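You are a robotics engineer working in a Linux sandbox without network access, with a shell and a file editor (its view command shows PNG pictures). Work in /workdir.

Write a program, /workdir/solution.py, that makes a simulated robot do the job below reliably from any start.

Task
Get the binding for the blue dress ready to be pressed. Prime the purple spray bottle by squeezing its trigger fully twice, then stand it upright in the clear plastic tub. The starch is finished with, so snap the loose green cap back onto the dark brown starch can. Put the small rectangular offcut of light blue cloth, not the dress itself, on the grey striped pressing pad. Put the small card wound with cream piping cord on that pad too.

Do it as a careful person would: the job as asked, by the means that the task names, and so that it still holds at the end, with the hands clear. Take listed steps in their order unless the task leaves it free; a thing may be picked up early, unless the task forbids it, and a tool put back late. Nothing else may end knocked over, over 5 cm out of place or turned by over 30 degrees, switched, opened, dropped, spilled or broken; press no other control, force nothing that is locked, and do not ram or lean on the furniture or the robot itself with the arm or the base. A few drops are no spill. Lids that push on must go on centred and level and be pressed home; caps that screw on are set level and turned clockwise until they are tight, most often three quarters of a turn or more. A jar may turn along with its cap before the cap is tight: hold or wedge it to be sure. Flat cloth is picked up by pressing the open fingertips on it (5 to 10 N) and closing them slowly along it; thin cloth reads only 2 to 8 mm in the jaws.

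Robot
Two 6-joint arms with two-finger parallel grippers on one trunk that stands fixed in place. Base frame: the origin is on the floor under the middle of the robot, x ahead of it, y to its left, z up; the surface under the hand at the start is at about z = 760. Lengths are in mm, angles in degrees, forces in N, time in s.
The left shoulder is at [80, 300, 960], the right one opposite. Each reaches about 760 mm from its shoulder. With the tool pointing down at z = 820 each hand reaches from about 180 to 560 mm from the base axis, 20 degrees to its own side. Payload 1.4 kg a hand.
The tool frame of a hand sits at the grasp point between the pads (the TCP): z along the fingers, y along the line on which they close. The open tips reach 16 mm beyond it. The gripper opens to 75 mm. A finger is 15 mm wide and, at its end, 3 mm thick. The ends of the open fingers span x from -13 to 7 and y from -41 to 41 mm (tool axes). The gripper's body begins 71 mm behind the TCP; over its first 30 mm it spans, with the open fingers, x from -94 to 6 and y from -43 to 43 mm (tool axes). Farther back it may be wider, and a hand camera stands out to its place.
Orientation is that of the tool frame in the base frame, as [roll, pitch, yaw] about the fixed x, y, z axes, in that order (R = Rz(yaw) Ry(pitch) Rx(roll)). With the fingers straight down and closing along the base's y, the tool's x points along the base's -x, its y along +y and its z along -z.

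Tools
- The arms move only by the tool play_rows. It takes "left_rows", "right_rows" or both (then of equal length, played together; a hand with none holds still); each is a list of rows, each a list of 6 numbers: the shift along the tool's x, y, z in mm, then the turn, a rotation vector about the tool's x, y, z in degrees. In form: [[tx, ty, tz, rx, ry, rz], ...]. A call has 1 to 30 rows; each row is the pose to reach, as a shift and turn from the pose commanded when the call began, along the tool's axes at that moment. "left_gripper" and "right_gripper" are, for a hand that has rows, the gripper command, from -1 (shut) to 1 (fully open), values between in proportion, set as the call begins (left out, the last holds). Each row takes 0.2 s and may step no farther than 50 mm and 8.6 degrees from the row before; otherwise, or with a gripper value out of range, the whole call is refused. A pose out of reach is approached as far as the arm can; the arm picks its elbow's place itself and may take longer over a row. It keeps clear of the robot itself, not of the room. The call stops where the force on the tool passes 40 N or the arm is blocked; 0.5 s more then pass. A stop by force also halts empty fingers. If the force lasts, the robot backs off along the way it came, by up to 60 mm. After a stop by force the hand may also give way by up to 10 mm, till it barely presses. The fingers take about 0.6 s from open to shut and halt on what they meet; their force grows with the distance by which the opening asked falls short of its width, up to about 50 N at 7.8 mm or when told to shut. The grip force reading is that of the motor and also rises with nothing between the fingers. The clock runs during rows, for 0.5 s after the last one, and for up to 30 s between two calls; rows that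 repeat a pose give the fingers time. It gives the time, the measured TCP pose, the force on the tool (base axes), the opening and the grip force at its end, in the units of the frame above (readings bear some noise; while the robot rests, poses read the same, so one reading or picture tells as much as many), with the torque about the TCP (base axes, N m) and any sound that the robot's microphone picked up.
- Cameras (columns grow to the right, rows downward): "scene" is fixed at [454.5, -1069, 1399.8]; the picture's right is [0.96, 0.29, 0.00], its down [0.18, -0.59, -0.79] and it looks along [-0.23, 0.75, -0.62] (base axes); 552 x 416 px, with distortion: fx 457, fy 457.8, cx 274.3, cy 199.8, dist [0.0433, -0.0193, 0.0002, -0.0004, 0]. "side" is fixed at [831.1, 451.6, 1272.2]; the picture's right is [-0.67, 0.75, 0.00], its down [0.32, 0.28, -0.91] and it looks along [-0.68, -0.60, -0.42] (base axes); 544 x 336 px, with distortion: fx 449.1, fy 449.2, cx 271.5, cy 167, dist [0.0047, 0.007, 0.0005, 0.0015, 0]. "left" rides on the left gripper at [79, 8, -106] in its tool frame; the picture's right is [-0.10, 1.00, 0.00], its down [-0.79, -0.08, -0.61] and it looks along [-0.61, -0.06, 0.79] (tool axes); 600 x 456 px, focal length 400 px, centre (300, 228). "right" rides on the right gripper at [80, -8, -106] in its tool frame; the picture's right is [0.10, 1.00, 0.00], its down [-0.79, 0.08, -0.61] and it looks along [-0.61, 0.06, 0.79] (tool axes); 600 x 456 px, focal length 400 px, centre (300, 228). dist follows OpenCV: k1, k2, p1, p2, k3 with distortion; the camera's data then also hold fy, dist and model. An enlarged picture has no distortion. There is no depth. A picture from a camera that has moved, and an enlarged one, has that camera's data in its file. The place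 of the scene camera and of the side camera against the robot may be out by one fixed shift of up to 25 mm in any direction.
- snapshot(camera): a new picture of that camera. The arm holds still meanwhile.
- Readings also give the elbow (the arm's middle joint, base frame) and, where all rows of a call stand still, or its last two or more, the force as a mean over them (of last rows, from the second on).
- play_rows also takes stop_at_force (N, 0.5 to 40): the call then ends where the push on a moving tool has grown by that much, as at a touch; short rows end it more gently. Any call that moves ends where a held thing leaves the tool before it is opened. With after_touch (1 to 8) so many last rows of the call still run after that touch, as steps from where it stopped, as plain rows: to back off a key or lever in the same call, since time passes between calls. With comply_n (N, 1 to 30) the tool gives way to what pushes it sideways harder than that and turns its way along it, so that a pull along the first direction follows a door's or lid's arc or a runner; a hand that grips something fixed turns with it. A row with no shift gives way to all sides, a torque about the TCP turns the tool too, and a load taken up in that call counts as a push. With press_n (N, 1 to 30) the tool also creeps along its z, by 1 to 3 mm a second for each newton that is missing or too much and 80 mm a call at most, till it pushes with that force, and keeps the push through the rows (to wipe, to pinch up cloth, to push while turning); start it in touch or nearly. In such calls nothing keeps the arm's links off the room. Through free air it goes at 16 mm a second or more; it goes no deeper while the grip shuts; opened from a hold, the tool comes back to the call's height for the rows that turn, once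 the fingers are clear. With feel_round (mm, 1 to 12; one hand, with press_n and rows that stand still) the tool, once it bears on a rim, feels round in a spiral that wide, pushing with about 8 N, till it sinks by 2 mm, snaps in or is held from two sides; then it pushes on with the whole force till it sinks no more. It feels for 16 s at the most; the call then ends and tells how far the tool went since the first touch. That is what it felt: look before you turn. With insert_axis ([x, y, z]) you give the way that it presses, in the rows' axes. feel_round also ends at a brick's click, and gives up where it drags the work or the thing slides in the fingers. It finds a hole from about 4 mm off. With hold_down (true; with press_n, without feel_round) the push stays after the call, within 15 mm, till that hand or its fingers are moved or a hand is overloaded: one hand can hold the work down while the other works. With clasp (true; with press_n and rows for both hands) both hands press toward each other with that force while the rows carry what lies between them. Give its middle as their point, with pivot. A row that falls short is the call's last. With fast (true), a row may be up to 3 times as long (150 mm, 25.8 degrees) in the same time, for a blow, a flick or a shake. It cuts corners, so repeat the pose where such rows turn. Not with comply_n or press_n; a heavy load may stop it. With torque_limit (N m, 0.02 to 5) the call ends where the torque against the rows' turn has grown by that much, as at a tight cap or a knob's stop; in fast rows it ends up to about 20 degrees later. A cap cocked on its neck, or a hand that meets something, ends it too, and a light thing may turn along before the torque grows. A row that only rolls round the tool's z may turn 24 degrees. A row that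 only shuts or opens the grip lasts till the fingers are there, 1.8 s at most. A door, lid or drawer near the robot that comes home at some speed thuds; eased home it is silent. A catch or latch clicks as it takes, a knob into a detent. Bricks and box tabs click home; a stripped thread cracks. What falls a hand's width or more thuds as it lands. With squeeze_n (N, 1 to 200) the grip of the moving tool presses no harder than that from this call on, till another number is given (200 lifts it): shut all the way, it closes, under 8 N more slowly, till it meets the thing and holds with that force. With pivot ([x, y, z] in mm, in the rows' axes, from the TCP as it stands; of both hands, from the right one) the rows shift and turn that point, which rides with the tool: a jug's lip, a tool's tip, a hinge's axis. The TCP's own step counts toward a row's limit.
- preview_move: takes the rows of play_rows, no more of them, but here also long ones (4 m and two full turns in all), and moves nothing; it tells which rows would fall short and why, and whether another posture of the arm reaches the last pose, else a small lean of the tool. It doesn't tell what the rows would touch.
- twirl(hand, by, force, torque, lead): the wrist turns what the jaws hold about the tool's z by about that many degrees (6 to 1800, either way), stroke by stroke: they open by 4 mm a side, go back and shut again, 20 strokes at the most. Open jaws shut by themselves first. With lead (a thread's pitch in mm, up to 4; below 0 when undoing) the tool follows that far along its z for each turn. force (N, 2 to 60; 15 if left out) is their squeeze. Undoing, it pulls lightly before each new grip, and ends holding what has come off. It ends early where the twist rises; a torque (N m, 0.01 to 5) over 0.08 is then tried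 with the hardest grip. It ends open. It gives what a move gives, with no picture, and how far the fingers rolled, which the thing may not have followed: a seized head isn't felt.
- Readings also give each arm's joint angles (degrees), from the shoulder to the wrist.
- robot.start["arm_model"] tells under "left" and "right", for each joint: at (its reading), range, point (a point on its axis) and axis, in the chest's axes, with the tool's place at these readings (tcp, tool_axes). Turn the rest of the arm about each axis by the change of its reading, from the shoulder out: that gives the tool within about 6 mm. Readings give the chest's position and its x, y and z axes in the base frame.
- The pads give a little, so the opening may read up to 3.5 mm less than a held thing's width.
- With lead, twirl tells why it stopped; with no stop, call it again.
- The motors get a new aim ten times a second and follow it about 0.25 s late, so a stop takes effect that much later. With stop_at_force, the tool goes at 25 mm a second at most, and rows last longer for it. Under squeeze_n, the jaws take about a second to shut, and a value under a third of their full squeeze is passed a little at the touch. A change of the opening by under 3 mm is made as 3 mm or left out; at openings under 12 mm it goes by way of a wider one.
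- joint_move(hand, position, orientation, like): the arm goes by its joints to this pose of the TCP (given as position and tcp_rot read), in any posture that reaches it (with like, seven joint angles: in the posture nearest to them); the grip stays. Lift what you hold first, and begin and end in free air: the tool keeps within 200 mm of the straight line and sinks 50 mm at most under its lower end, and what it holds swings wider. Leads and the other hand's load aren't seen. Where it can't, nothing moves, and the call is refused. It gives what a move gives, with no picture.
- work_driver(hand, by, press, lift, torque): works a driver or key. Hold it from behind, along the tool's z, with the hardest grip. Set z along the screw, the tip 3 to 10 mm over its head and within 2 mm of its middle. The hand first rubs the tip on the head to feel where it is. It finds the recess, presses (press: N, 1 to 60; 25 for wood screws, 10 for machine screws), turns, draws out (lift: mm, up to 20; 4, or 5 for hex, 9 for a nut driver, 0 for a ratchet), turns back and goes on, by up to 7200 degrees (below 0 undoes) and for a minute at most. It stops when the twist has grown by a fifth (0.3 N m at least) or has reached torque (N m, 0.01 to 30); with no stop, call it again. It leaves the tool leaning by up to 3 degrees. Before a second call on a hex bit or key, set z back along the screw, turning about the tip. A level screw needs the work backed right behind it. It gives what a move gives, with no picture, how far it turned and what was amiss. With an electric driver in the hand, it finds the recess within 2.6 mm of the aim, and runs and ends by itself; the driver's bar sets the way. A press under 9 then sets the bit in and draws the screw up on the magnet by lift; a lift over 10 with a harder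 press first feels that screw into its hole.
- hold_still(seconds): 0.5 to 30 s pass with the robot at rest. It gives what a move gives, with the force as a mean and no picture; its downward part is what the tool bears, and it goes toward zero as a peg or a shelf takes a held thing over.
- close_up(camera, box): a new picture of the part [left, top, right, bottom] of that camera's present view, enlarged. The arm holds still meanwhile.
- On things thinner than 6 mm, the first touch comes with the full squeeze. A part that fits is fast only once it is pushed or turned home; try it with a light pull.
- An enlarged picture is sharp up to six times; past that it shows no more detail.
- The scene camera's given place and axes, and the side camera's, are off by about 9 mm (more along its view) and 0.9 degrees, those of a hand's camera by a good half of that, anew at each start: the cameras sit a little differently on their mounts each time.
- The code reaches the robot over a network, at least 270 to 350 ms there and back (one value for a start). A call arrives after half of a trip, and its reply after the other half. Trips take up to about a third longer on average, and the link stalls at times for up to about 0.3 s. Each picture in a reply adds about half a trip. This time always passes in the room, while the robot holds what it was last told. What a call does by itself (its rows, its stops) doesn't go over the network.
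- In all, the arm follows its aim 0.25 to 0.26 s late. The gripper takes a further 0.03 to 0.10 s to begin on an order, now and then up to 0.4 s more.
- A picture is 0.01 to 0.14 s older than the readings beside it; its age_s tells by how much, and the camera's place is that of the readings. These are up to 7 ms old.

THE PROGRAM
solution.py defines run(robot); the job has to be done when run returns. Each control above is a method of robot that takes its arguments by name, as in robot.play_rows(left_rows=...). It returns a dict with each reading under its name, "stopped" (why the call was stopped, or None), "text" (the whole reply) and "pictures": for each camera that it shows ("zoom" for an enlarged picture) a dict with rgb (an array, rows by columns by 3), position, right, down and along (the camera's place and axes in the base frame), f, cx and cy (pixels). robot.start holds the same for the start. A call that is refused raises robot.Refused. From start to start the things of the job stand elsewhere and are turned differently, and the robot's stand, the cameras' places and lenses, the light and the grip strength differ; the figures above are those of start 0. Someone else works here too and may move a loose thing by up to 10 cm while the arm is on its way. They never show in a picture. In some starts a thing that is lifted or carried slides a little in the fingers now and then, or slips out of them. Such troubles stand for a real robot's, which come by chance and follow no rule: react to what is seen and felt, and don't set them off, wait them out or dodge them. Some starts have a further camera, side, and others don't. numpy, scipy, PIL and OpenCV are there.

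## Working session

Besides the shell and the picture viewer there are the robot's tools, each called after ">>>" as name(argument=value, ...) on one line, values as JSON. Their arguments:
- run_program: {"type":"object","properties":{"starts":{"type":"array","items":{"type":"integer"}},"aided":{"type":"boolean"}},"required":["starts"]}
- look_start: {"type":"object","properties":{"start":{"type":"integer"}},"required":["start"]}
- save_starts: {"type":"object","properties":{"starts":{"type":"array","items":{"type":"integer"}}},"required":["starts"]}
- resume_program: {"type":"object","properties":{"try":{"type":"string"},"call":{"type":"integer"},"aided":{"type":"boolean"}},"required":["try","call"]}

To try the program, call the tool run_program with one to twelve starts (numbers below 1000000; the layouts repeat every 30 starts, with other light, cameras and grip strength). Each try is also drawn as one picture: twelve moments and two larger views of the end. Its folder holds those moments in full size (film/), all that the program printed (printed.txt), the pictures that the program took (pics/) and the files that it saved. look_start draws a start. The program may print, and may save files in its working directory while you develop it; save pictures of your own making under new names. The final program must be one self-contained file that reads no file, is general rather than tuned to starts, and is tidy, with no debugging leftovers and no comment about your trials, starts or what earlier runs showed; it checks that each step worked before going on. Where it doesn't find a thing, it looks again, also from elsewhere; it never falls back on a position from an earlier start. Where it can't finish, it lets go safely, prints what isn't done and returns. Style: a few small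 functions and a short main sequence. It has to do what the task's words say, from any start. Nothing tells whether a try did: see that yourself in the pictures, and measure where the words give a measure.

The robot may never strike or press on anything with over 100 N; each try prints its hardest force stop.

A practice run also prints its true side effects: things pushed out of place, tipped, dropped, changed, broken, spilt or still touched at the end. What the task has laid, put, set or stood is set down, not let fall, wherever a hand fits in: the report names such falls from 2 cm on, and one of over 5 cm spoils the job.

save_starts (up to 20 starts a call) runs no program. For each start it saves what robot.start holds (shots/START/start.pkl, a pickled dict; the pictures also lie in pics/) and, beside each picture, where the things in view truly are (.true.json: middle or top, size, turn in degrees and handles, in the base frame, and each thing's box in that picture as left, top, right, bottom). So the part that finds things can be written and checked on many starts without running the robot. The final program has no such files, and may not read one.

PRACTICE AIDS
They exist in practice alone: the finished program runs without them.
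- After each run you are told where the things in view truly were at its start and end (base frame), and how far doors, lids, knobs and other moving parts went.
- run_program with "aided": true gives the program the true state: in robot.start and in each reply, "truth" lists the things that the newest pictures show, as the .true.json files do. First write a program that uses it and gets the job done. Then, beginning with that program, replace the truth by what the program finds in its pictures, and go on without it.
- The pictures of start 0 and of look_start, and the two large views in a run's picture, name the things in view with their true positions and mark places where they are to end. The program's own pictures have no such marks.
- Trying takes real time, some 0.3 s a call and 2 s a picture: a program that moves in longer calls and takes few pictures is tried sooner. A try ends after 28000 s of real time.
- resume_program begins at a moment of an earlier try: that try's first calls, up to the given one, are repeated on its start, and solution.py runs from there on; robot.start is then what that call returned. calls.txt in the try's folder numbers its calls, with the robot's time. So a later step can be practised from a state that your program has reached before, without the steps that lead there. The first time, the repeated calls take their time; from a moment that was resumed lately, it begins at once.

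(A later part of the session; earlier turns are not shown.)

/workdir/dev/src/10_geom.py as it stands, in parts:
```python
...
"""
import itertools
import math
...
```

```bash
cd /workdir/dev; cat src/75_find.py src/78_look.py
```

```text
# ---------------------------------------------------------------- finding the things

MAP_STEP = 4
MAP = np.stack(np.meshgrid(np.arange(-140., 840, MAP_STEP), np.arange(-820., 560, MAP_STEP), [TABLE]), -1)[:, :, 0]
# What gives a thing away: the size of a patch, and colours, each at a height and a distance from its axis.
SIGNS = {
    "bottle": ((20, 20), [("purple", 8, 0), ("purple", 70, 0), ("purple", 115, 0)]),
    "can": ((12, 12), [("green", 90, 26), ("brown", 72, 26), ("brown", 10, 26), ("white", 108, 0)]),
    "cap": ((40, 40), [("green", 4, 0), ("green", 30, 0)]),
    "card": ((64, 60), [("cream", 10, 0), ("cream", 22, 0)]),
    "pad": ((360, 290), [("pale", 20, 0)]),
    "tub": ((124, 84), [("pale", 4, 0), ("pale", 45, 0)]),
}
MISTAKEN_TURNS = {"bottle": 180, "card": 90, "pad": 90}
# The share of its outline that has to lie on edges for a thing to count as seen.
CONVINCING = {"bottle": 0.42, "can": 0.25, "cap": 0.45, "card": 0.45, "pad": 0.3, "tub": 0.5}
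# How far a fit may shift and turn a thing: on the table, as one nearby camera sees it there, and in the fingers.
STANDING = np.array([30, 30, 1.5, 0.2, 0.2, 20])
NEARBY = np.array([30, 30, 5, 1.2, 1.2, 20])
HELD = np.array([1, 1, 4, 1, 1, 4])


def inset(pad, points):
    """How far inside the pad's edges these points lie."""
    return (OUTLINES["pad"].high - np.abs(apply(inverse(pad), points)))[..., :2].min(-1)


def ground(things, point):
    """The height of what a thing rests on at this place."""
    if "tub" in things and (np.abs(apply(inverse(things["tub"]), point)) < OUTLINES["tub"].high - 10)[:2].all():
        return TABLE + TUB_FLOOR
    return TABLE + PAD_HEIGHT * ("pad" in things and inset(things["pad"], point) > 0)


def unhidden(view, others, z):
    """Where the view is not blocked by the robot or by those other things that reach above the height z."""
    blocked = ~view.free
    for name, pose in others.items():
        if apply(pose, OUTLINES[name].points)[:, 2].max() > TABLE + z + 18:
            blocked = blocked | view.silhouette(name, pose)
    return ~grow(blocked, 2)


def evidence(views, others, colour, z, radius=0):
    """For each place on the table, how well the views agree (-1 to 1) that this colour shows z above it."""
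    total, count = 0, 0.5
    for view in views:
        towards = (place(view.pose) - MAP) * (1, 1, 0)
        away = length(towards) + 1
        pixels = view.project(MAP + z * UP + radius * towards / away[..., None])
        seen = sample(unhidden(view, others, z), pixels) * (away < 2.2 * (view.pose[2, 3] - TABLE))
        total, count = total + seen * (2 * sample(view.mask(colour), pixels) - 1), count + seen
    return total / count


def stencil(size, yaw):
    """A filter for the map that answers to a rectangle of this size with nothing like it around."""
    span = np.arange(-(n := int(length(size) / 2 / MAP_STEP) + 8), n + 1) * MAP_STEP
    beyond = (np.abs(np.dstack(np.meshgrid(span, span)) @ turn("z", yaw)[:2, :2]) - np.divide(size, 2)).max(2)
    inside, around = beyond < 0, (beyond > 4) & (beyond < 22)
    return inside / inside.sum() - around / around.sum() * (0.7 if size[0] > 30 else 0)


def resemblance(name, pose, views):
    """How well the middles of a thing's parts show their colours."""
    total = 0
    for part, view in itertools.product(SHAPES[name], views):
        pixels = view.project(apply(pose, (part.points + part.points.mean(0)) / 2))
        total += (sample(view.mask(part.colour), pixels) * sample(view.free, pixels)).mean()
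    return total


def guesses(name, views, others):
    """The poses in which the thing most likely stands."""
    size, signs = SIGNS[name]
    agreed = sum(evidence(views, others, *sign) for sign in signs) / len(signs)
    yaws = range(0, 180 if size[0] != size[1] else 1, 6)
    scores = np.array([cv2.filter2D(agreed, -1, stencil(size, yaw), borderType=cv2.BORDER_CONSTANT) for yaw in yaws])
    if name == "tub" and "pad" in others:
        scores[:, inset(others["pad"], MAP) > 0] = -9
    for _ in range(3):
        k, row, column = np.unravel_index(scores.argmax(), scores.shape)
        pose = shift(*MAP[row, column, :2], ground(others, MAP[row, column])) @ turn("z", yaws[k])
        scores[:, length(MAP - MAP[row, column]) < 40] = -9
        if name == "bottle":
            pose = max((pose @ turn("z", yaw) for yaw in range(0, 360, 10)), key=lambda p: resemblance(name, p, views))
        yield pose
        if name in MISTAKEN_TURNS:
            yield pose @ turn("z", MISTAKEN_TURNS[name])


def outline(view, name, pose, others):
    """For each part, its colour, the points of its outline that should show, and the outward directions there."""
    eye = place(view.pose)
    for part in SHAPES[name]:
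        corners = apply(pose, part.points)
        if part.colour is None or apply(inverse(view.pose), corners)[:, 2].min() < 25:
            continue
        corners = corners[cv2.convexHull(np.float32(view.project(corners)), returnPoints=False)[:, 0]]
        sides = np.roll(corners, -1, 0) - corners
        seen = view.project(corners + sides) - view.project(corners)
        way = np.r_[0, np.cumsum(length(seen))]
        marks = np.interp(np.arange(0, way[-1] - 0.1, max(5, way[-1] / 120)), way, np.arange(len(way)))
        k = marks.astype(int)
        points = corners[k] + sides[k] * (marks - k)[:, None]
        outward = seen[k, ::-1] * (1, -1) / length(seen[k])[:, None]
        shows = (sample(view.free, view.project(points)[:, None] + outward[:, None] * [[-5], [0], [5]]) > 0.99).all(1)
        points, outward = points[shows], outward[shows]
        beyond = points + 2.5 * outward @ view.pose[:3, :2].T
        shows = np.ones(len(points), bool)
        for thing, at in {**others, name: pose}.items():
            origin, ends = apply(inverse(at), eye), apply(inverse(at), beyond)
            if np.isfinite(OUTLINES[thing].entry(origin, ends)).any():
                for piece in set(SHAPES[thing]) - {part}:
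                    shows &= piece.entry(origin, ends) > (1e9 if piece.colour == part.colour else 0.995)
        if shows.any():
            yield part.colour, points[shows], outward[shows]


def edge_offsets(view, colour, pixels, outward, search):
    """How far outward from each pixel the colour ends; not a number where no such edge is near."""
    steps = np.arange(-search - 3, search + 4)
    lines = pixels[:, None] + outward[:, None] * steps[:, None]
    mask, rgb, free = (sample(image, lines) for image in (view.mask(colour), view.rgb, view.free))
    drop = (mask[:, :-6] + mask[:, 1:-5] - mask[:, 5:-1] - mask[:, 6:]) / 2 * free[:, :-6] * free[:, 6:]
    slope = length(rgb[:, 2:] - rgb[:, :-2])
    k = (drop * np.sqrt(slope[:, 2:-2]) * (1 - 0.4 * np.abs(steps[3:-3]) / search)).argmax(1)
    rows = np.arange(len(k))
    before, at, after = (slope[rows, k + j] for j in (1, 2, 3))
    fine = np.clip((after - before) / np.maximum(4 * at - 2 * before - 2 * after, 1), -0.7, 0.7)
    return np.where(drop[rows, k] > 0.35, k - search + fine, np.nan)


def fit(name, pose, views, others, freedoms=STANDING, searches=(22, 12, 6, 4)):
    """Draw a thing's outline onto the edges in the views. Gives its pose, how many points agree, and of how many."""
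    start, pivot, change, agree, count = pose, shift(*middle(name, pose)), np.zeros(6), 0, 0
    spin = np.r_[0, 0, 0, pose[:3, 2]] * (name in ROUND)

    def posed(change):
        row = change * freedoms
        return pivot @ from_row(row - spin * (spin @ row)) @ inverse(pivot) @ start

    def misses(change):
        return np.concatenate([((view.project(apply(posed(change), points)) - goals) * outward).sum(1)
                               for view, points, outward, goals in edges])

    for search in searches:
        edges, count = [], 0
        for view in views:
            for colour, points, outward in outline(view, name, pose, others):
                pixels = view.project(points)
                goals = pixels + outward * edge_offsets(view, colour, pixels, outward, search)[:, None]
                found, count = np.isfinite(goals[:, 0]), count + len(points)
                if found.any():
                    edges.append((view, apply(inverse(pose), points[found]), outward[found], goals[found]))
        if not edges:
            return pose, 0, count
        for tolerance in (search, search / 2, search / 4):
            miss = misses(change)
            slopes = np.array([misses(change + 1e-3 * step) - miss for step in np.eye(6)]) / 1e-3
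            weighted = slopes / (1 + (miss / tolerance) ** 2) * min(0.3, 25 / len(miss))
            change -= np.linalg.solve(weighted @ slopes.T + np.eye(6), weighted @ miss + change)
        pose, agree = posed(change), int((np.abs(misses(change)) < 2.5).sum())
    return pose, agree, count


def search(name, views, others, last=None):
    """The thing's pose, or None if the views do not show it. last is where it was before."""
    starts = [*([] if last is None else [last]), *guesses(name, views, others)]
    pose, agree, count = max((fit(name, start, views, others) for start in starts), key=lambda f: f[1] / (f[2] + 30))
    if last is not None and name != "bottle":
        twist = to_row(inverse(pose) @ last)[5]
        pose = pose @ turn("z", twist if name in ROUND else twist - wrap(twist, 180))
    return pose if agree > CONVINCING[name] * (count + 20) else None


def search_offcut(views, others):
    """Points that cover the offcut: the light blue patch that is small and seen all round. None if there is none."""
    on_pad = inset(others["pad"], MAP) > 0
    blue = np.where(on_pad, *(evidence(views, others, "blue", z) for z in (PAD_HEIGHT + 2, 2)))
    count, labels = cv2.connectedComponents(np.uint8(grow(grow(blue > 0.2, -1), 1)))
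    patches = [labels == k for k in range(1, count) if 2500 < (labels == k).sum() * MAP_STEP ** 2 < 24000]
    patches = [patch for patch in patches if (blue[grow(patch, 3) & ~grow(patch, 1)] < -0.2).mean() > 0.8]
    return (MAP + on_pad[..., None] * PAD_HEIGHT * UP)[max(patches, key=np.sum)] if patches else None


# ---------------------------------------------------------------- looking

def view_of(room, arm, target, distance, wrist=None, unlike=()):
    """Move the arm's camera over the target; a list with the view from there, empty if there is no such place."""
    joints = outlook(room, arm, target, distance, wrist, [place(view.pose) for view in unlike])
    if joints is None:
        return []
    if arm.opening > 5 and room.clearance(arm, arm.joints, 0) > 15:
        arm.set_grip(0, 10)
    try:
        room.travel(arm, joints)
    except Trouble:
        return []
    return [View(room, arm)]


def spot(room, name, views):
    """Search the views for a thing and note where it is; False if they do not show it."""
    if name == "offcut":
        found = search_offcut(views, room.poses)
        room.offcut = room.offcut if found is None else found
    else:
        found = search(name, views, room.besides(name), room.poses.get(name))
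        room.poses.update({} if found is None else {name: found})
    return found is not None


def whereabouts(room, name):
    return room.offcut.mean(0) if name == "offcut" else middle(name, room.poses[name])


def look_closer(room, target, distance, views, count):
    """Views of the target unlike those that there are, by the nearest free hand that can get one."""
    new = []
    for arm in sorted((arm for arm in room.arms if not arm.load), key=lambda arm: length(target - arm.base)):
        while len(new) < count and (view := view_of(room, arm, target, distance, unlike=[*views, *new])):
            new += view
    return new


def locate(room, name, around=None):
    """Look for a thing where it was last, then in wider and wider circles. Gives the views."""
    around = whereabouts(room, name) if around is None else around
    floor, views = room.floor, []
    room.floor = max(floor, TABLE + (OUTLINES[name].high[2] if name in OUTLINES else 0))
    try:
        for radius, angle in [(0, 0), (0, 0), *itertools.product((150, 300), (90, 270, 0, 180))]:
            target = around + apply(turn("z", heading(around) + angle), (radius, 0, 0))
            views += look_closer(room, target, 330 if name in ROUND else 420, views, 1 if radius else 2)
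            if views and spot(room, name, views):
                return views
    finally:
        room.floor = floor
    raise Trouble(f"the {name} was not found")


def middle_of_work(views):
    """Roughly where the purple bottle stands, or straight ahead if no view shows it."""
    found = [view.on_level(np.argwhere(grow((view.mask("purple") > 0.5) & view.free, -4))[:, ::-1], TABLE + 60)
             for view in views]
    found = np.vstack(found)
    found = found[length(found[:, :2]) < 700]
    return turn("z", np.clip(heading(np.median(found, axis=0)), -40, 10) if len(found) > 50 else 0)


def desk_frame(pad):
    """A frame at the pad's near edge, which lies along that of the table."""
    ends = [pad @ turn("z", yaw) @ shift(30 - OUTLINES["pad"].high[0]) for yaw in (0, 180)]
    return min(ends, key=lambda end: length(place(end)[:2]))


def survey(room):
    """Look the table over with both hands, learn the arms' errors from that, and find every thing."""
    views = [View(room, arm, room.robot.start["pictures"][arm.name]) for arm in room.arms]
    tours = ([(25, -20, -50), (15, 20, 50), (-15, 20, -40), (-25, 0, 0), (-5, -20, 40), (5, 0, 0)],
             [(10, 20, 50), (0, -20, -50), (-30, -20, 40), (-42, 0, 0), (-20, 20, -40), (-10, 0, 0)])
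    for arm, tour in zip(room.arms, tours):
        for angle, *wrist in tour:
            target = apply(middle_of_work(views) @ turn("z", angle), (470, 0, TABLE))
            views += view_of(room, arm, target, 400, wrist)
        arm.cast = balance([view for view in views if view.arm is arm])
    for view in views:
        view.masks.clear()
    calibrate(room.arms, views)
    for name in (*SIGNS, "offcut"):
        if not spot(room, name, views):
            locate(room, name, apply(middle_of_work(views), (470, 0, TABLE)))
    room.floor, room.desk = TABLE, desk_frame(room.poses["pad"])


def glance(room, arm, name, views=None):
    """The thing's pose as this hand now sees it, errors of the arm included; None if it is no longer there."""
    known = room.poses[name]
    pose, agree, count = fit(name, known, views or [View(room, arm)], room.besides(name), NEARBY, (30, 18, 10, 6, 4))
    before, after = middle(name, known), middle(name, pose)
    if agree < max(0.25, 0.7 * CONVINCING[name]) * (count + 10) or length(after - before) > 16:
        return None
    room.poses[name] = shift(*after[:2]) @ turn("z", to_row(pose @ inverse(known))[5]) @ shift(*-before[:2]) @ known
    return pose
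```

```bash
cd /workdir/dev; cat src/80_handle.py src/90_bottle.py src/92_cap.py
```

```text
# ---------------------------------------------------------------- taking, carrying and setting down

STANDOFF = 65.0
LEAST_STRAIN = 7.4
# The tool's pose in the thing's frame, the opening to come in with, the thing's width there, the squeeze, a cost.
Grasp = namedtuple("Grasp", "tool opening width squeeze cost")


def backed_off(tool, by=STANDOFF):
    return tool @ shift(z=-by)


def strain(room, arm, tool, opening, ignore, lift=0.0):
    """The cost of reaching in to this pose: low where the joints and the hand have room, else infinite."""
    path = arm.reach_all([backed_off(tool), backed_off(tool, STANDOFF / 2), tool, shift(z=lift) @ tool])
    if path is None:
        return math.inf
    gap = min(room.clearance(arm, joints, opening, (*ignore, "table"), parked=True) for joints in path)
    spare = min(freedom(joints) for joints in path)
    return math.inf if gap < 5 else 150 / min(gap, 30) + 60 / min(spare, 25)


def plan_move(room, name, grasps, goals, lift, onto=()):
    """The arm, the grasp and the goal with which the thing is moved most easily. Goals are (pose, cost)."""
    start = room.poses[name]
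    options = [(grasp.cost + strain(room, arm, start @ grasp.tool, grasp.opening, [name], lift), arm, grasp)
               for arm in room.arms for grasp in grasps]
    least, plan = math.inf, None
    for cost, arm, grasp in sorted(options, key=lambda option: option[0]):
        for goal, extra in goals:
            if cost + extra + LEAST_STRAIN < least and (joints := arm.reach(goal @ grasp.tool)) is not None:
                total = (cost + extra + (np.abs(joints - arm.reach(start @ grasp.tool)).max() / 80) ** 2
                         + strain(room, arm, goal @ grasp.tool, grasp.opening, [name, *onto], lift))
                if total < least and (not lift or carrying_route(
                        room, arm, name, inverse(grasp.tool), start, shift(z=lift) @ goal, 60)):
                    least, plan = total, (arm, grasp, goal)
    if plan is None:
        raise Blocked(f"no hand can move the {name} from where it is")
    return plan


def reach_for(room, name, planner):
    """Bring an open hand round the thing, looking on the way whether it is still there. Gives the plan."""
    for _ in range(4):
        plan = planner()
        arm, grasp = plan[:2]
        room.park(room.other(arm))
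        room.travel(arm, arm.reach(backed_off(room.poses[name] @ grasp.tool)))
        arm.set_grip(grasp.opening)
        if (seen := glance(room, arm, name)) is not None:
            tool = seen @ grasp.tool
            arm.slide(backed_off(tool, 45))
            if arm.slide(tool, 40, stop_at_force=14) and (seen := glance(room, arm, name)) is not None:
                arm.settle(seen @ grasp.tool)
                return plan
            arm.slide(backed_off(tool))
        locate(room, name)
    raise Trouble(f"the hand did not get round the {name}")


def let_go(room, arm, opening=FULL_OPENING):
    """Open the fingers and draw the hand back."""
    if arm.lift:
        arm.press(0)
    if arm.load in SHAPES:
        room.poses[arm.load] = upright(arm.tool @ arm.hold)
    arm.load = None
    arm.set_grip(opening)
    for by in (STANDOFF, STANDOFF / 2):
        if arm.reach(backed_off(arm.tool, by), spare=0) is not None:
            return arm.slide(backed_off(arm.tool, by), 60)


def pick_up(room, name, planner):
    """Close a hand on the thing. Gives the plan."""
    plan = reach_for(room, name, planner)
    arm, grasp = plan[:2]
    if abs(arm.set_grip(0, grasp.squeeze) - grasp.width) > 6:
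        let_go(room, arm, grasp.opening)
        raise Trouble(f"the fingers missed the {name}")
    arm.load, arm.grasp, arm.hold, arm.held_at = name, grasp, inverse(grasp.tool), arm.opening
    arm.origin = room.poses[name]
    arm.lift, arm.bearing = WEIGHTS[name], apply(arm.hold, (0, 0, OUTLINES[name].high[2] / 3))
    return plan


def check_hold(room, arm, view=None):
    """Make sure that the load is still in the fingers and, given a view, see how far it has slid in them."""
    name = arm.load
    if arm.opening < arm.held_at / 2:
        pose = upright(arm.tool @ arm.hold)
        room.poses[name] = shift(z=ground(room.poses, place(pose)) - pose[2, 3]) @ pose
        arm.load, arm.lift = None, 0.0
        raise Trouble(f"the {name} slipped out of the fingers")
    if view:
        pose, agree, count = fit(name, arm.tool @ inverse(arm.grasp.tool), [view], room.besides(name), HELD)
        if agree > 0.3 * (count + 10):
            arm.hold = inverse(arm.tool) @ pose
    room.poses[name] = arm.tool @ arm.hold


def carrying_route(room, arm, name, hold, start, goal, tries):
    """A low and clear path in joint angles that takes a held thing from start to goal, or None."""
    twist = to_row(inverse(start) @ goal)[3:]

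    def stop(share, twist, offset):
        pose = start @ from_row(np.r_[0, 0, 0, share * twist])
        pose[:3, 3] += share * (place(goal) - place(start)) + offset
        return pose

    def gap(pose, joints):
        return min(room.gap_to_things(moved(pose, SKINS[name]), [name]),
                   room.clearance(arm, joints, OUTLINES[name].high[1] * 2, [name, "table"], parked=True))

    def way(daring):
        far_round = length(twist) > 110 and room.random.uniform() < 0.5
        around = twist * (1 - 360 / length(twist)) if far_round else twist
        aside = room.random.normal(0, 150 * daring, (3, 3)).clip(-120, 120) * (1, 1, 0) * (room.random.uniform() < 0.6)
        tops = [stop(share, around, offset) for share, offset in zip((0, 0.5, 1), aside * [[0.3], [1], [0.3]])]
        for top, share in zip(tops, (room.random.uniform(), 1, room.random.uniform())):
            top[2, 3] = max(top[2, 3], start[2, 3] + 18 + share * 200 * daring)
        stops = [start, shift(z=18) @ start, *tops, goal]
        return [pose for a, b in zip(stops, stops[1:]) for pose in between(a, b)]

    ends = [(pose, arm.reach(pose @ inverse(hold), spare=0)) for pose in (start, goal)]
    if any(joints is None for _, joints in ends):
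        return None
    ends = [(place(pose), gap(pose, joints) - 2) for pose, joints in ends]
    for daring in np.linspace(0, 1, tries):
        poses = way(daring)
        path = arm.reach_all([pose @ inverse(hold) for pose in poses], spare=1)
        needs = [min(16 - 11 * daring, *(least + 0.1 * length(place(pose) - end) for end, least in ends)) for pose in poses]
        if path and all(gap(poses[k], path[k]) >= needs[k] for k in room.random.permutation(len(path))):
            return path
    return None


def carry(room, arm, goal):
    """Take the load to this pose and see how it sits in the fingers there."""
    room.park(room.other(arm))
    path = carrying_route(room, arm, arm.load, arm.hold, arm.tool @ arm.hold, goal, 600)
    if path is None:
        raise Trouble(f"there is no clear way for the {arm.load}")
    arrived = arm.follow(path, 90)
    check_hold(room, arm, View(room, arm))
    if not arrived:
        raise Trouble(f"the arm was stopped while it carried the {arm.load}")


def hover(room, arm, target, goal, offset):
    """Carry the load to that offset from its goal on the target, following the target if it was moved. Gives the goal."""
    for _ in range(3):
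        on_target = inverse(room.poses[target]) @ goal
        carry(room, arm, shift(*offset) @ goal)
        if glance(room, arm, target) is None:
            locate(room, target)
            room.park(room.other(arm))
        before, goal = goal, room.poses[target] @ on_target
        if length(place(goal) - place(before)) < 20:
            return goal
    raise Trouble(f"the {target} does not stay in its place")


def set_down(room, arm, goal, opening):
    """Lower the load from straight above until it stands in this pose, and let go."""
    above = shift(z=max(8.0, (arm.tool @ arm.hold)[2, 3] - goal[2, 3])) @ goal @ inverse(arm.hold)
    arm.slide(above, 40)
    arm.settle(above, 2, place(arm.hold))
    arm.slide(shift(z=-4) @ goal @ inverse(arm.hold), 40)
    check_hold(room, arm)
    if apply(arm.tool @ arm.hold, OUTLINES[arm.load].points)[:, 2].min() > goal[2, 3] + 12:
        arm.slide(above, 40)
        raise Trouble(f"the {arm.load} came down on something else")
    let_go(room, arm, opening)


def free_places(room, name, around, distances):
    """Upright poses for the thing on bare table at these distances from a place, none of them nearer the table's edge."""
    for distance, angle in itertools.product(distances, range(0, 360, 30)):
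        x, y, _ = around + apply(turn("z", angle), (distance, 0, 0))
        pose = shift(x, y, TABLE) @ turn("z", heading(room.poses[name][:, 0]))
        if apply(inverse(room.desk), place(pose))[0] > 0 and room.gap_to_things(moved(pose, SKINS[name]), [name]) > 12:
            yield pose


def plan_nudge(room, name, grasps):
    """The arm, the shut fingers' pose and the goal for a push that makes room for a grasp."""
    start = room.poses[name]

    def cost(goal):
        if min(room.gap_to_things(moved(pose, SKINS[name]), [name]) for pose in between(start, goal)) < 4:
            return math.inf
        strains = [grasp.cost + strain(room, arm, goal @ grasp.tool, grasp.opening, [name], 40)
                   for arm in room.arms for grasp in grasps[::5]]
        return -sum(strain ** -2.0 for strain in strains)

    for goal in sorted(free_places(room, name, place(start), (50, 80)), key=cost)[:8]:
        behind = shift(*place(start)) @ turn("z", heading(place(goal) - place(start)))
        back = apply(inverse(behind) @ start, SKINS[name][:, :3])[:, 0].min()
        pushes = [Grasp(inverse(start) @ behind @ shift(back - 13, 0, 21) @ pointing(yaw, tilt, roll), 0, 0, 0, 0)
                  for yaw in range(0, 360, 30) for tilt in (-20, 0, 20, 40) for roll in (-20, 0, 20)]
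        pushes = [push for push in pushes if SHAPES[name][0].gap(moved(push.tool, hand_spheres(0))) > 3]
        try:
            arm, push, _ = plan_move(room, name, pushes, [(goal, 0)], 0)
            return arm, push, shift(*12 * behind[:3, 0]) @ goal
        except Blocked:
            continue
    raise Blocked(f"no hand can move the {name} from where it is")


def fetch(room, name, grasps, goals, lift, onto):
    """Pick up a low thing, first pushing it into the open if no hand fits round it. goals gives them when called."""
    def planner():
        return plan_move(room, name, grasps, goals(), lift, [onto])

    try:
        return pick_up(room, name, planner)
    except Blocked:
        arm, push, goal = reach_for(room, name, lambda: plan_nudge(room, name, grasps))
        arm.slide(goal @ push.tool, 40)
        arm.slide(between(goal, room.poses[name], 10)[0] @ push.tool, 40)
        let_go(room, arm, 0)
        room.poses[name] = goal
        locate(room, name)
        return pick_up(room, name, planner)


# ---------------------------------------------------------------- the spray bottle

HEAD_GRASPS = [Grasp(shift(0, 0, 186) @ pointing(yaw, tilt), 55, 24, 40, (tilt / 35) ** 2)
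               for yaw in (0, 180) for tilt in range(-60, 71, 10)]
# One finger on the trigger and one behind the collar, their straight edges just below the head's tail.
TRIGGER_GRASPS = [Grasp(shift(-15.5, 0, height) @ pointing(yaw, tilt) @ shift(-7), 74, 52, 30, cost)
                  for yaw in (90, -90) for tilt, height, cost in [(-75, 152.5, 0), (-65, 151.5, 0.5), (-57, 150, 2)]]


def plan_squeeze(room, pose):
    """The arm and the grasp for the trigger of a bottle in this pose, and their cost."""
    plans = [(arm, grasp, grasp.cost + strain(room, arm, pose @ grasp.tool, grasp.opening, ["bottle"]))
             for arm in room.arms for grasp in TRIGGER_GRASPS]
    return min(plans, key=lambda plan: plan[2])


def turn_bottle(room):
    """Set the bottle down nearby, turned so that a hand gets at its trigger."""
    here, tub = place(room.poses["bottle"]), place(room.poses["tub"])
    goals = []
    for share, yaw in itertools.product((0, 0.15, 0.3), range(0, 360, 15)):
        pose = shift(*(here + share * (tub - here))[:2], TABLE) @ turn("z", yaw)
        if share == 0 or room.gap_to_things(spheres(place(pose) + 25 * UP, 32), ["bottle"]) > 25:
            goals.append((pose, plan_squeeze(room, pose)[2] + 10 * share))
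    arm, grasp, goal = pick_up(room, "bottle", lambda: plan_move(room, "bottle", HEAD_GRASPS, goals, 20))
    carry(room, arm, shift(z=18) @ goal)
    set_down(room, arm, goal, grasp.opening)
    if glance(room, arm, "bottle") is None:
        locate(room, "bottle")


def prime_bottle(room):
    def planner():
        if plan_squeeze(room, room.poses["bottle"])[2] > 16:
            turn_bottle(room)
        plan = plan_squeeze(room, room.poses["bottle"])
        if math.isinf(plan[2]):
            raise Trouble("no hand gets at the trigger")
        return plan

    arm, grasp, _ = reach_for(room, "bottle", planner)
    while room.squeezes < 2:
        arm.listen()
        room.squeezes += (full := abs(arm.set_grip(0, grasp.squeeze) - grasp.width) < 1.5 or "click" in arm.listen())
        arm.set_grip(grasp.opening, 20)
        if (seen := glance(room, arm, "bottle")) is None or not full:
            break
        arm.settle(seen @ grasp.tool)
    let_go(room, arm)
    if room.squeezes < 2:
        raise Trouble("the trigger did not go all the way")


def stow_bottle(room):
    def planner():
        goals = [(room.poses["tub"] @ shift(z=TUB_FLOOR) @ turn("z", yaw), abs(wrap(yaw, 180)) / 20)
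                 for yaw in range(0, 360, 15)]
        return plan_move(room, "bottle", HEAD_GRASPS, goals, 68)

    locate(room, "tub")
    arm, grasp, goal = pick_up(room, "bottle", planner)
    set_down(room, arm, hover(room, arm, "tub", goal, 62 * UP), grasp.opening)


# ---------------------------------------------------------------- the cap

CAP_GRASPS = [Grasp(shift(z=22) @ pointing(yaw, tilt) @ shift(3), 66, 42, 25, abs(tilt - 15) / 10)
              for yaw in range(0, 360, 20) for tilt in (-25, -10, 5, 15, 25, 40)]


def centre_cap(room, arm, seat, aside):
    """Bring the held cap from beside the can to just over its rim, by what the hand sees. Gives its seat."""
    views = []
    for offset in (aside, aside * (0.5, 0.5, 1), 42 * UP, 14 * UP):
        arm.slide(shift(*offset) @ seat @ inverse(arm.hold), 40)
        views.append(View(room, arm))
        check_hold(room, arm, views[-1])
        views[-1].hide("cap", room.poses["cap"])
        can = glance(room, arm, "can", views)
        if can is not None:
            seat = shift(*apply(can, CAP_SEAT * UP)) @ turn("z", heading(seat[:, 0]))
    arm.settle(shift(z=12) @ seat @ inverse(arm.hold), 0.8, place(arm.hold))
    return seat


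def press_cap(arm, seat):
    """Set the cap on the rim and press harder and harder; True once it snaps on."""
    arm.slide(seat @ inverse(arm.hold), 15)
    joints = arm.reach(seat @ inverse(arm.hold), spare=-1)
    for force in (8, 13, 18, 23, 28):
        arm.press(force, joints)
        if "snap" in arm.listen():
            return True
        if length(place(arm.tool @ arm.hold) - place(seat)) > 9:
            break
    return False


def cap_can(room):
    def seats():
        return [(room.poses["can"] @ shift(z=CAP_SEAT) @ turn("z", yaw), 0) for yaw in range(0, 360, 20)]

    arm, grasp, seat = fetch(room, "cap", CAP_GRASPS, seats, 45, "can")
    away = turn("z", heading((seat @ grasp.tool)[:, 0]) + 180)
    asides = [apply(away, (by, 0, 45)) for by in (50, 35, 20, 0)]
    aside = min(asides, key=lambda offset: math.isinf(strain(room, arm, shift(*offset) @ seat @ grasp.tool, 45, [])))
    seat = hover(room, arm, "can", seat, aside)
    for _ in range(3):
        seat = centre_cap(room, arm, seat, aside)
        if press_cap(arm, seat):
            room.snapped = True
            return let_go(room, arm, grasp.opening)
        arm.press(0)
        arm.slide(shift(z=45) @ seat @ inverse(arm.hold), 40)
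    raise Trouble("the cap did not snap on")
```

```bash
cd /workdir/dev; cat src/94_pad.py src/99_main.py; cat x_dbg.py mk.py lt.sh lg.sh ed.py; ls
```

```text
# ---------------------------------------------------------------- the offcut and the card

PINCH = 40.0
# Across the cord, not across the card's edges.
CARD_GRASPS = [Grasp(shift(along, 0, 21) @ pointing(yaw + skew, tilt) @ shift(3), FULL_OPENING, 59, 12,
                     abs(tilt) / 20 + abs(along) / 9 + abs(skew) / 4)
               for yaw in (0, 180) for skew in (-12, 0, 12) for along in (-14, 0, 14) for tilt in range(-30, 51, 10)]


def pad_spots(room, margin):
    """Places on the pad that are at least that far from its edges."""
    x, y, z = OUTLINES["pad"].high - (margin, margin, 0)
    return apply(room.poses["pad"], box(np.linspace(-x, x, 7), np.linspace(-y, y, 5), [z]))


def touching(point, yaw, tilt):
    """The tool's pose with the lowest edge of its fingertips at this point."""
    return shift(*point) @ pointing(yaw, tilt) @ shift(-7, 0, -FINGERTIP)


def plan_pinch(room):
    """The arm and its poses for pinching the offcut near its leading edge and for leaving it on the pad."""
    cloth, centre = room.offcut, room.offcut.mean(0)
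    goal = min(pad_spots(room, 135), key=lambda point: length(point - centre))
    way = (goal - centre) * (1, 1, 0) / length(goal - centre)
    options = []
    for point, arm, swing, tilt in itertools.product(cloth[::11], room.arms, (-25, 0, 25), (5, 15, 25, 35, 45)):
        yaw = heading(point - arm.base) + swing
        cost = ((cloth - point) @ way).max() / 6 + length(np.cross(point - centre, way)) / 20 + tilt / 6 + abs(swing) / 20
        options.append((cost, arm, point, yaw, tilt))
    least, plan = math.inf, None
    for cost, arm, point, yaw, tilt in sorted(options, key=lambda option: option[0]):
        start, end = touching(point, yaw, tilt), touching(goal + way * length(point - centre), yaw, tilt)
        under = apply(shift(*point) @ turn("z", yaw), box((-14, 14), (-PINCH / 2 - 10, 0, PINCH / 2 + 10), [0]))
        cost += cdist(under, cloth).min(1).clip(3).mean() * 4
        if cost + LEAST_STRAIN < least:
            cost += max(strain(room, arm, start, PINCH, [], 45), strain(room, arm, end, PINCH, ["pad"], 45))
            if cost < least:
                least, plan = cost, (arm, start, end)
    if plan is None:
        raise Trouble("no hand gets at the offcut")
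    return plan


def offcut_in_place(room, arm):
    """Whether this hand sees the offcut where it was."""
    blue = evidence([View(room, arm)], room.poses, "blue", np.median(room.offcut[:, 2]) - TABLE + 2)
    away = cdist(MAP[blue != 0][:, :2], room.offcut[:, :2]).min(1)
    agree = (blue[blue != 0] > 0) == (away < 3)
    say('offcut in place', (away < 3).sum(), agree[away < 30].mean())
    return (away < 3).sum() > 60 and agree[away < 30].mean() > 0.8


def pinch_offcut(room):
    """Press the open fingertips on the offcut and close them along it. Gives the arm and where to take it."""
    arm, start, end = plan_pinch(room)
    say('pinch', arm.name, pp(start), pp(end), arm.reach(start))
    room.park(room.other(arm))
    room.travel(arm, arm.reach(shift(z=45) @ start))
    arm.set_grip(PINCH)
    if not offcut_in_place(room, arm):
        raise Trouble("the offcut is not where it was")
    arm.slide(shift(z=-7) @ start, 40)
    arm.bearing = np.array([7, 0, FINGERTIP])
    arm.press(8)
    arm.set_grip(0, 7)
    arm.load, arm.held_at = "offcut", arm.set_grip(0, 40)
    arm.press(0)
    return arm, end


def lay_offcut(room):
    arm, end = pinch_offcut(room)
    above = shift(z=25) @ end
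    arm.slide(shift(z=above[2, 3] - arm.tool[2, 3]) @ arm.tool, 40)
    if arm.opening < 0.6 or not arm.slide(above, 60):
        raise Trouble("the offcut did not stay in the fingers")
    arm.slide(shift(z=2) @ end, 40)
    let_go(room, arm, PINCH + 10)
    room.offcut = room.offcut + place(room.poses["pad"]) - room.offcut.mean(0)


def lay_card(room):
    def cost(point):
        free = min(length(room.offcut - point).min(), inset(room.poses["pad"], point) - 10)
        return max(0, 70 - free) / 4 + length(point - place(room.poses["card"])) / 100

    def goals():
        return [(shift(*point) @ turn("z", heading(room.poses["card"][:, 0]) + yaw), cost(point) + abs(yaw) / 60)
                for point in sorted(pad_spots(room, 70), key=cost)[:12] for yaw in range(-90, 91, 30)]

    arm, grasp, goal = fetch(room, "card", CARD_GRASPS, goals, 30, "pad")
    carry(room, arm, shift(z=16) @ goal)
    set_down(room, arm, goal, grasp.opening)


# ---------------------------------------------------------------- the job

def primed(room):
    return room.squeezes >= 2


def stowed(room):
    return ground(room.poses, place(room.poses["bottle"])) == TABLE + TUB_FLOOR


def capped(room):
    return room.snapped and length(place(room.poses["cap"]) - apply(room.poses["can"], CAP_SEAT * UP)) < 8


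def offcut_on_pad(room):
    return (inset(room.poses["pad"], room.offcut) > 0).mean() > 0.97


def card_on_pad(room):
    return inset(room.poses["pad"], place(room.poses["card"])) > 40


# Each step: what it is for, how it is done, how it is checked, and the things to look at for that.
STEPS = [("priming the spray bottle", prime_bottle, primed, ["bottle"]),
         ("standing the spray bottle in the tub", stow_bottle, stowed, ["bottle", "tub"]),
         ("capping the starch can", cap_can, capped, ["cap", "can"]),
         ("putting the offcut on the pad", lay_offcut, offcut_on_pad, ["offcut", "pad"]),
         ("putting the card of cord on the pad", lay_card, card_on_pad, ["card", "pad"])]


def put_back(room, arm):
    """Set the load down where it came from, or on bare table near there."""
    for goal in [arm.origin, *itertools.islice(free_places(room, arm.load, place(arm.origin), (50, 100)), 6)]:
        with contextlib.suppress(Trouble):
            if arm.load:
                carry(room, arm, shift(z=16) @ goal)
                set_down(room, arm, goal, arm.grasp.opening)


def free_hands(room):
    for arm in room.arms:
        with contextlib.suppress(Trouble, room.robot.Refused):
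            if arm.load in SHAPES:
                put_back(room, arm)
            if arm.load or room.clearance(arm, arm.joints) < 15:
                let_go(room, arm, min(FULL_OPENING, arm.opening + 25) if arm.load else arm.opening)


def look_again(room, names):
    views = locate(room, names[0])
    for name in names[1:]:
        if not spot(room, name, views):
            locate(room, name)


def achieve(room, step, done, names):
    """Try a step until the pictures show that it has worked; False if it never does."""
    for attempt in range(5):
        try:
            if attempt:
                look_again(room, names)
            if not done(room):
                step(room)
                look_again(room, names)
            if done(room):
                return True
        except (Trouble, room.robot.Refused) as trouble:
            print(f"Trouble: {trouble}.")
            free_hands(room)
    return False


def run(robot):
    room = Room(robot)
    try:
        survey(room)
        undone = [title for title, *step in STEPS if not achieve(room, *step)]
    except (Trouble, robot.Refused) as trouble:
        print(f"Trouble: {trouble}.")
        undone = [title for title, *_ in STEPS]
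    for arm in room.arms:
        room.park(arm)
    print(f"Not done: {'; '.join(undone)}." if undone else "All done.")
import pickle,traceback,time,functools
np.set_printoptions(precision=1,suppress=True,linewidth=190)
LOG=[];VIEWS=[];ROOM=[];TRUE={}
def say(*a): print(f"{max(x.reply['clock'] for x in ROOM[0].arms):.0f}" if ROOM else '',*a,file=open('log.txt','a'))
def pp(P): return f"{place(P)} y{heading(P[:,0]):.0f} l{lean(P):.1f}"
def note(r):
    for t in r.get('truth',[]):
        if 'centre' in t: TRUE[t['name']]=t
def zoom(room,X,half=130):
    p=room.robot.start['pictures']['scene']; s=apply(inverse(camera_pose(p)),X); u=np.array([p['cx'],p['cy']])+p['f']*s[:2]/s[2]; h=p['f']*half/s[2]
    note(room.robot.close_up(camera='scene',box=[int(v) for v in np.clip(np.r_[u-h,u+h],0,[551,415]*2)]))
def hook(owner,name,after):
    f=owner[name] if isinstance(owner,dict) else getattr(owner,name)
    @functools.wraps(f)
    def g(*a,**k):
        try: r=f(*a,**k)
        except Trouble as e:
            if not hasattr(e,'said'): e.said=1; say('TROUBLE in',name,e)
            raise
        after(r,*a,**k); return r
    owner.__setitem__(name,g) if isinstance(owner,dict) else setattr(owner,name,g)
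G=globals()
def _play(r,self,commands,o):
    LOG.append(dict(hand=self.name,cmd=self.command,known=self.command_known,q=self.motors,tool=self.tool,o=o,r={k:v for k,v in self.reply.items() if k!='truth'}))
    if not r: say('  stop',self.name,self.reply['stopped'][:110])
    for l in self.reply['text'].split('\n'):
        if not l.startswith(('clock','left_','right_','chest','stopped')) and l.strip() and 'joints allow' not in l: say('  ',l[:120])
hook(Arm,'call',_play); hook(Room,'__init__',lambda r,self,robot:ROOM.append(self))
hook(View,'__init__',lambda r,self,room,arm,picture=None:VIEWS.append(dict(hand=arm.name,pose=self.pose,joints=self.joints,tool=arm.tool,cast=arm.cast,free=np.packbits(self.free),png=cv2.imencode('.png',self.rgb)[1],poses=dict(room.poses),offcut=room.offcut,load=arm.load,hold=arm.hold,opening=arm.opening)))
LAST={}
hook(G,'fit',lambda r,*a,**k:LAST.update(fit=r))
hook(G,'glance',lambda r,room,arm,name,view=None:say(f'v{len(VIEWS)-1} glance',arm.name,name,r is not None,*((pp(LAST['fit'][0]),LAST['fit'][1:]) if name!='offcut' else ())))
hook(G,'spot',lambda r,room,name,views,*a:say(f'v{len(VIEWS)-1} spot',name,len(views),r,'' if not r else pp(room.poses[name]) if name!='offcut' else f'{room.offcut.mean(0)} {len(room.offcut)*16}'))
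hook(G,'check_hold',lambda r,room,arm,look=None:say(f'v{len(VIEWS)-1} hold',arm.load,arm.opening,place(arm.hold),pp(room.poses[arm.load]),LAST['fit'][1:] if look else ''))
hook(G,'plan_move',lambda r,room,name,*a,**k:say('plan',name,r[0].name,'tilt',round(180-lean(r[2]@r[1].tool)),r[0].reach(room.poses[name]@r[1].tool).round(),pp(r[2])))
hook(Arm,'set_grip',lambda r,self,opening,squeeze=200:(opening==0 and r>1) and say('  grip',r,self.reading('grip_force')))
hook(Arm,'press',lambda r,self,f,j=None:f and say('  press',f,'' if j is None else place(self.tool)-place(self.frames(j)[-1]),self.reading('contact_force'),self.opening))
for n in ('carry','set_down','reach_for','pick_up','locate'): hook(G,n,lambda *a,**k:None)
hook(G,'achieve',lambda r,room,step,*a:say('##',step.__name__,r))
_survey=survey
def survey(room):
    c=CAL.get(round(float(room.robot.start['pictures']['scene']['position'][0]),1))
    if c:
        for a,e in zip(room.arms,c['arms']): a.offsets,a.mount,a.footing,a.cast=map(np.array,e)
        room.poses={k:np.array(p) for k,p in c['poses'].items()}; room.offcut=np.array(c['offcut']); room.floor=TABLE; room.desk=desk_frame(room.poses['pad'])
    else:
        _survey(room)
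        pickle.dump({round(float(room.robot.start['pictures']['scene']['position'][0]),1):dict(arms=[[x.round(6).tolist() for x in (a.offsets,a.mount,a.footing,a.cast)] for a in room.arms],poses={k:p.round(6).tolist() for k,p in room.poses.items()},offcut=room.offcut.tolist())},open('survey.pkl','wb'))
_run=G.get('run')
def run(robot):
    note(robot.start)
    try:
        if 'trial' in G: room=Room(robot); survey(room); trial(room)
        else: _run(robot)
    except Exception: say(traceback.format_exc()[-700:])
    say('end; cpu',round(time.process_time())); pickle.dump(LOG,open('log.pkl','wb')); pickle.dump(VIEWS,open('views.pkl','wb'))
import sys,glob,pickle,numpy as np
src=''.join(open(f).read() for f in sorted(glob.glob('/workdir/dev/src/*.py')))
args=[a for a in sys.argv[1:] if a!='cache']
if args:
    C={}
    if 'cache' in sys.argv:
        for f in sorted(glob.glob('/workdir/runs/*/survey.pkl')): C.update(pickle.load(open(f,'rb')))
    src+='\nCAL='+repr(C)+'\n'+''.join(open('/workdir/dev/'+f).read() for f in args)
open('/workdir/solution.py','w').write(src.rstrip()+'\n'); compile(src,'s','exec')
for d in /workdir/runs/$1_start*; do echo "== ${d##*start} $(tail -1 $d/printed.txt)"; grep -E 'TROUBLE|False|stop |reach|leant|thud|Error|line [0-9]' $d/log.txt | cut -c1-130 | head -${2:-12}; done
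r=$1; shift; for s in "$@"; do echo "== $s"; grep -vE '^\s+(File|~|\^|[a-z])|^Traceback|v13 spot.*True|joints allow' /workdir/runs/${r}_start$s/log.txt | cut -c1-150; done
def sub(f,a,b):
    import glob
    if f[:2].isdigit() and len(f)==2: f=glob.glob(f'/workdir/dev/src/{f}_*')[0]
    s=open(f).read(); assert s.count(a)==1,(f,a,s.count(a)); open(f,'w').write(s.replace(a,b))
def redef(f,name,text):
    import glob,re
    f=glob.glob(f'/workdir/dev/src/{f}_*')[0]; s=open(f).read()
    m=re.search(r'^( *)def '+name+r'\(',s,re.M); ind=m.group(1)
    e=re.search(r'\n\n+(?= {0,%d}\S|\Z)'%len(ind),s[m.start():])
    open(f,'w').write(s[:m.start()]+text.strip('\n')+s[m.start()+e.start():])
ba0.py
ba_005_start11.pkl
ba_005_start3.pkl
ba_005_start4.pkl
c1.py
c2.py
c3.py
c4.py
c5.py
c6.py
c7.py
c8.py
cal.pkl
common.py
ed.py
f1.py
f2.py
f3.py
fake.py
fit0.py
g1.py
g2.py
g3.py
k1.py
k2.py
k3.py
k4.py
kin.py
kin0.py
lg.sh
lib.py
lt.sh
m.pkl
m1.py
mk.py
pf.sh
r1.py
src
t1.py
t2.py
t3.py
t4.py
t5.py
top.py
true_cams.pkl
true_mounts.pkl
v1.py
v2.py
v3.py
v4.py
v5.py
x_aid.py
x_dbg.py
x_sq.py
x_survey.py
x_t.py
```

```bash
cd /workdir/dev; sed -i 's/^import itertools$/import contextlib\nimport itertools/' src/10_geom.py; cat lib.py v5.py pf.sh; bash lg.sh 014 35 57
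```

```text
import glob
exec(''.join(open(f).read() for f in sorted(glob.glob('/workdir/dev/src/*.py'))))
from common import *
np.set_printoptions(precision=2,suppress=True,linewidth=190)
class Dummy:
    class Refused(Exception): pass
    def __init__(s,start): s.start=start
def survey_of(path):
    d=pickle.load(open(path,'rb')); room=Room(Dummy(d['start']))
    views=[View(room,a,d['start']['pictures'][a.name]) for a in room.arms]
    for l in d['log']:
        a=room.arms[l['hand']=='right']; a.take_in(l['r']); views.append(View(room,a,l['pic']))
    for a in room.arms: a.cast=balance([v for v in views if v.arm is a])
    return room,views,d
NAMES={'bottle':'small spray bottle','can':'starch can','cap':'starch can cap','card':'card of piping cord','tub':'notions tub','pad':'pressing pad'}
def true_poses(T):
    o={}
    for k,n in NAMES.items():
        t=T[n]; o[k]=shift(*t['centre'][:2],t['foot_top_z'][0])@turn('z',t.get('yaw',0))
        if k=='bottle': o[k]=o[k]@shift(8.7)
    return o
def draw(v,poses,col=(0,255,255),im=None):
    im=v.rgb.copy() if im is None else im
    for k,P in poses.items():
        for part in SHAPES.get(k,[]):
            X=apply(P,part.points)
            if apply(inverse(v.pose),X)[:,2].min()>10:
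                cv2.polylines(im,[np.int32(cv2.convexHull(np.float32(v.project(X)))*16)],True,col,1,cv2.LINE_AA,4)
    return im

PAL=dict(purple=(160,0,255),orange=(255,120,0),green=(0,255,0),brown=(255,0,0),blue=(80,140,255),pale=(220,220,220),cream=(255,255,0),table=(60,50,40))
def classes(v): return np.uint8(sum(v.mask(c)[...,None]*np.float32(p) for c,p in PAL.items()).clip(0,255)*v.free[...,None])
def calibrated(s):
    room,views,d=survey_of(f'/workdir/runs/009_start{s}/cal.pkl')
    for a,(o,m,ft) in zip(room.arms,pickle.load(open(f'/workdir/runs/009_start{s}/errs.pkl','rb'))): a.offsets,a.mount,a.footing=o,m,ft
    for v in views: v.pose=v.locate()
    return room,views,d
def show_fit(v,name,pose,others,size=400,search=5):
    px=v.project(apply(pose,np.vstack([p.points for p in SHAPES[name]]))).clip(0,[600,456]); c=(px.min(0)+px.max(0))/2; h=(px.max(0)-px.min(0)).max()/2+12; k=size/2/h
    im=cv2.warpAffine(np.uint8(255*(v.rgb/255)**.75),np.array([[k,0,size/2-k*c[0]],[0,k,size/2-k*c[1]]]),(size,size),flags=cv2.INTER_CUBIC); n=0
    for col,pts,o in outline(v,name,pose,others):
        p=v.project(pts); off=edge_offsets(v,col,p,o,search)
        for a,b,d in zip(p,o,off):
            n+=1; A=np.int32((a-c)*k+size/2).tolist(); cv2.circle(im,A,1,(0,255,255) if np.isfinite(d) else (255,0,0),-1)
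            if np.isfinite(d): cv2.line(im,A,np.int32((a+b*d-c)*k+size/2).tolist(),(255,255,0),1)
    return im,n
def logged(run):
    out=[]
    for d in pickle.load(open(f'/workdir/runs/{run}/views.pkl','rb')):
        v=View.__new__(View); v.d=d; v.rgb=cv2.imdecode(d['png'],1); v.pose=d['pose']; v.free=np.unpackbits(d['free']).reshape(456,600)>0
        v.focal=399.9; v.centre=np.array([299.5,227.5]); v.tints=tints(v.rgb); v.masks={}; v.arm=namedtuple('A','cast name')(d['cast'],d['hand']); out.append(v)
    return out
def with_survey(run,src=None):
    V=logged(run); s=int(run.split('start')[1]); room=Room(Dummy(load(s)))
    c=list(pickle.load(open(f'/workdir/runs/{src or run}/survey.pkl','rb')).values())[0]
    for a,e in zip(room.arms,c['arms']): a.offsets,a.mount,a.footing,a.cast=map(np.array,e)
    for v in V: v.arm=room.arms[v.d['hand']=='right']; v.joints=v.d['joints']; v.pose=v.locate()
    return room,V
def reloc(v,grains):
    p0=v.pose.copy()
    for S in (10,4):
        g=table_grain(v); P=np.vstack([match_grain(a,g,S) for a in grains])
        if len(P)<15: v.pose=p0; return None
        px=v.project(P[:,1])
        def res(x): v.pose=shift(*place(p0))@from_row(x)@shift(*-place(p0))@p0; return (v.project(P[:,0])-px).ravel()
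        r=least_squares(res,np.zeros(6),loss='soft_l1')
    res(r.x); tcp=apply(v.pose@inverse(p0),place(v.d['tool']))-place(v.d['tool']); return r.x,tcp,len(P),np.median(np.abs(r.fun)).round(2)
from lib import *
import sys
ims=[];L=[]
for a in sys.argv[3:]:
    s,ks=a.split(':'); V=logged(f'{sys.argv[1]}_start{s}')
    for k in ks.split(','):
        if k[0]=='z': ims.append([p for p in runpics(f'{sys.argv[1]}_start{s}') if p['cam'] not in('left','right','scene','side')][int(k[1:])]['rgb'])
        else:
            v=V[int(k.strip('cr'))]; P=dict(v.d['poses'])
            if v.d['load'] in SHAPES: P[v.d['load']]=v.d['tool']@v.d['hold']
            ims.append(classes(v) if 'c' in k else v.rgb if 'r' in k else draw(v,P))
        L.append(f'{s}:{k}')
w=int(sys.argv[2]); save('s.png',sheet(ims,min(len(ims),1800//w),w,int(w*.76),L))
export OMP_NUM_THREADS=1 OPENBLAS_NUM_THREADS=1
python fake.py "range(0,15)" "$@" > /tmp/a.txt 2>&1 & python fake.py "range(15,30)" "$@" > /tmp/b.txt 2>&1; wait; cat /tmp/a.txt /tmp/b.txt
== 35
71 plan bottle right tilt 40 [ 33.  40. -28. -46. -22. -30.] [477.8  48.9 760. ] y-165 l0.0
90 v14 glance right bottle True [488.5  22.3 757.7] y-109 l0.7 (110, 178)
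95 v15 glance right bottle True [487.4  25.9 756.8] y-110 l1.0 (131, 247)
100   grip 24.1 32.7
105 v16 hold bottle 24.1 [119.7  -0.6 141.4] [472.2  43.7 774.7] y-165 l1.3 (97, 169)
112 v16 hold bottle 24.1 [119.7  -0.6 141.4] [478.5  49.6 758. ] y-165 l0.0 
118 v17 glance right bottle True [475.6  48.  758.2] y-165 l0.4 (123, 183)
126 v18 glance right bottle True [477.2  52.7 754.7] y-163 l2.4 (156, 267)
130   stop right stopped in row 3 (right hand): the force on the tool changed by as much as was asked; the commanded pose now l
139 v20 spot bottle 2 True [478.9  49.6 757.6] y-165 l0.0
147 v21 glance right bottle True [477.7  52.2 754.9] y-164 l1.8 (152, 262)
151   stop right stopped in row 3 (right hand): the force on the tool changed by as much as was asked; the commanded pose now l
160 v23 spot bottle 2 True [477.9  49.8 758.4] y-165 l0.0
169 v24 glance right bottle True [477.2  52.  755. ] y-164 l1.8 (154, 262)
172   stop right stopped in row 3 (right hand): the force on the tool changed by as much as was asked; the commanded pose now l
181 v26 spot bottle 2 True [478.1  49.7 759.5] y-165 l0.0
190 v27 glance right bottle True [477.7  51.6 755.2] y-164 l1.8 (159, 258)
193   stop right stopped in row 3 (right hand): the force on the tool changed by as much as was asked; the commanded pose now l
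202 v29 spot bottle 2 True [478.1  49.6 759.4] y-165 l0.1
202 TROUBLE in reach_for the hand did not get round the bottle
202 tion occurred:

NameError: name 'contextlib' is not defined. Did you forget to import 'contextlib'?

202 end; cpu 21
== 57
86 v14 glance left bottle True [517.5  29.8 753.7] y-5 l0.3 (208, 285)
92 v15 glance left bottle True [517.1  28.7 753.5] y-5 l0.2 (187, 335)
97    heard: click
97   grip 51.5 26.4
98 v16 glance left bottle False [509.7  26.8 761.3] y-6 l3.0 (85, 316)
102 tion occurred:

NameError: name 'contextlib' is not defined. Did you forget to import 'contextlib'?

102 end; cpu 16
```

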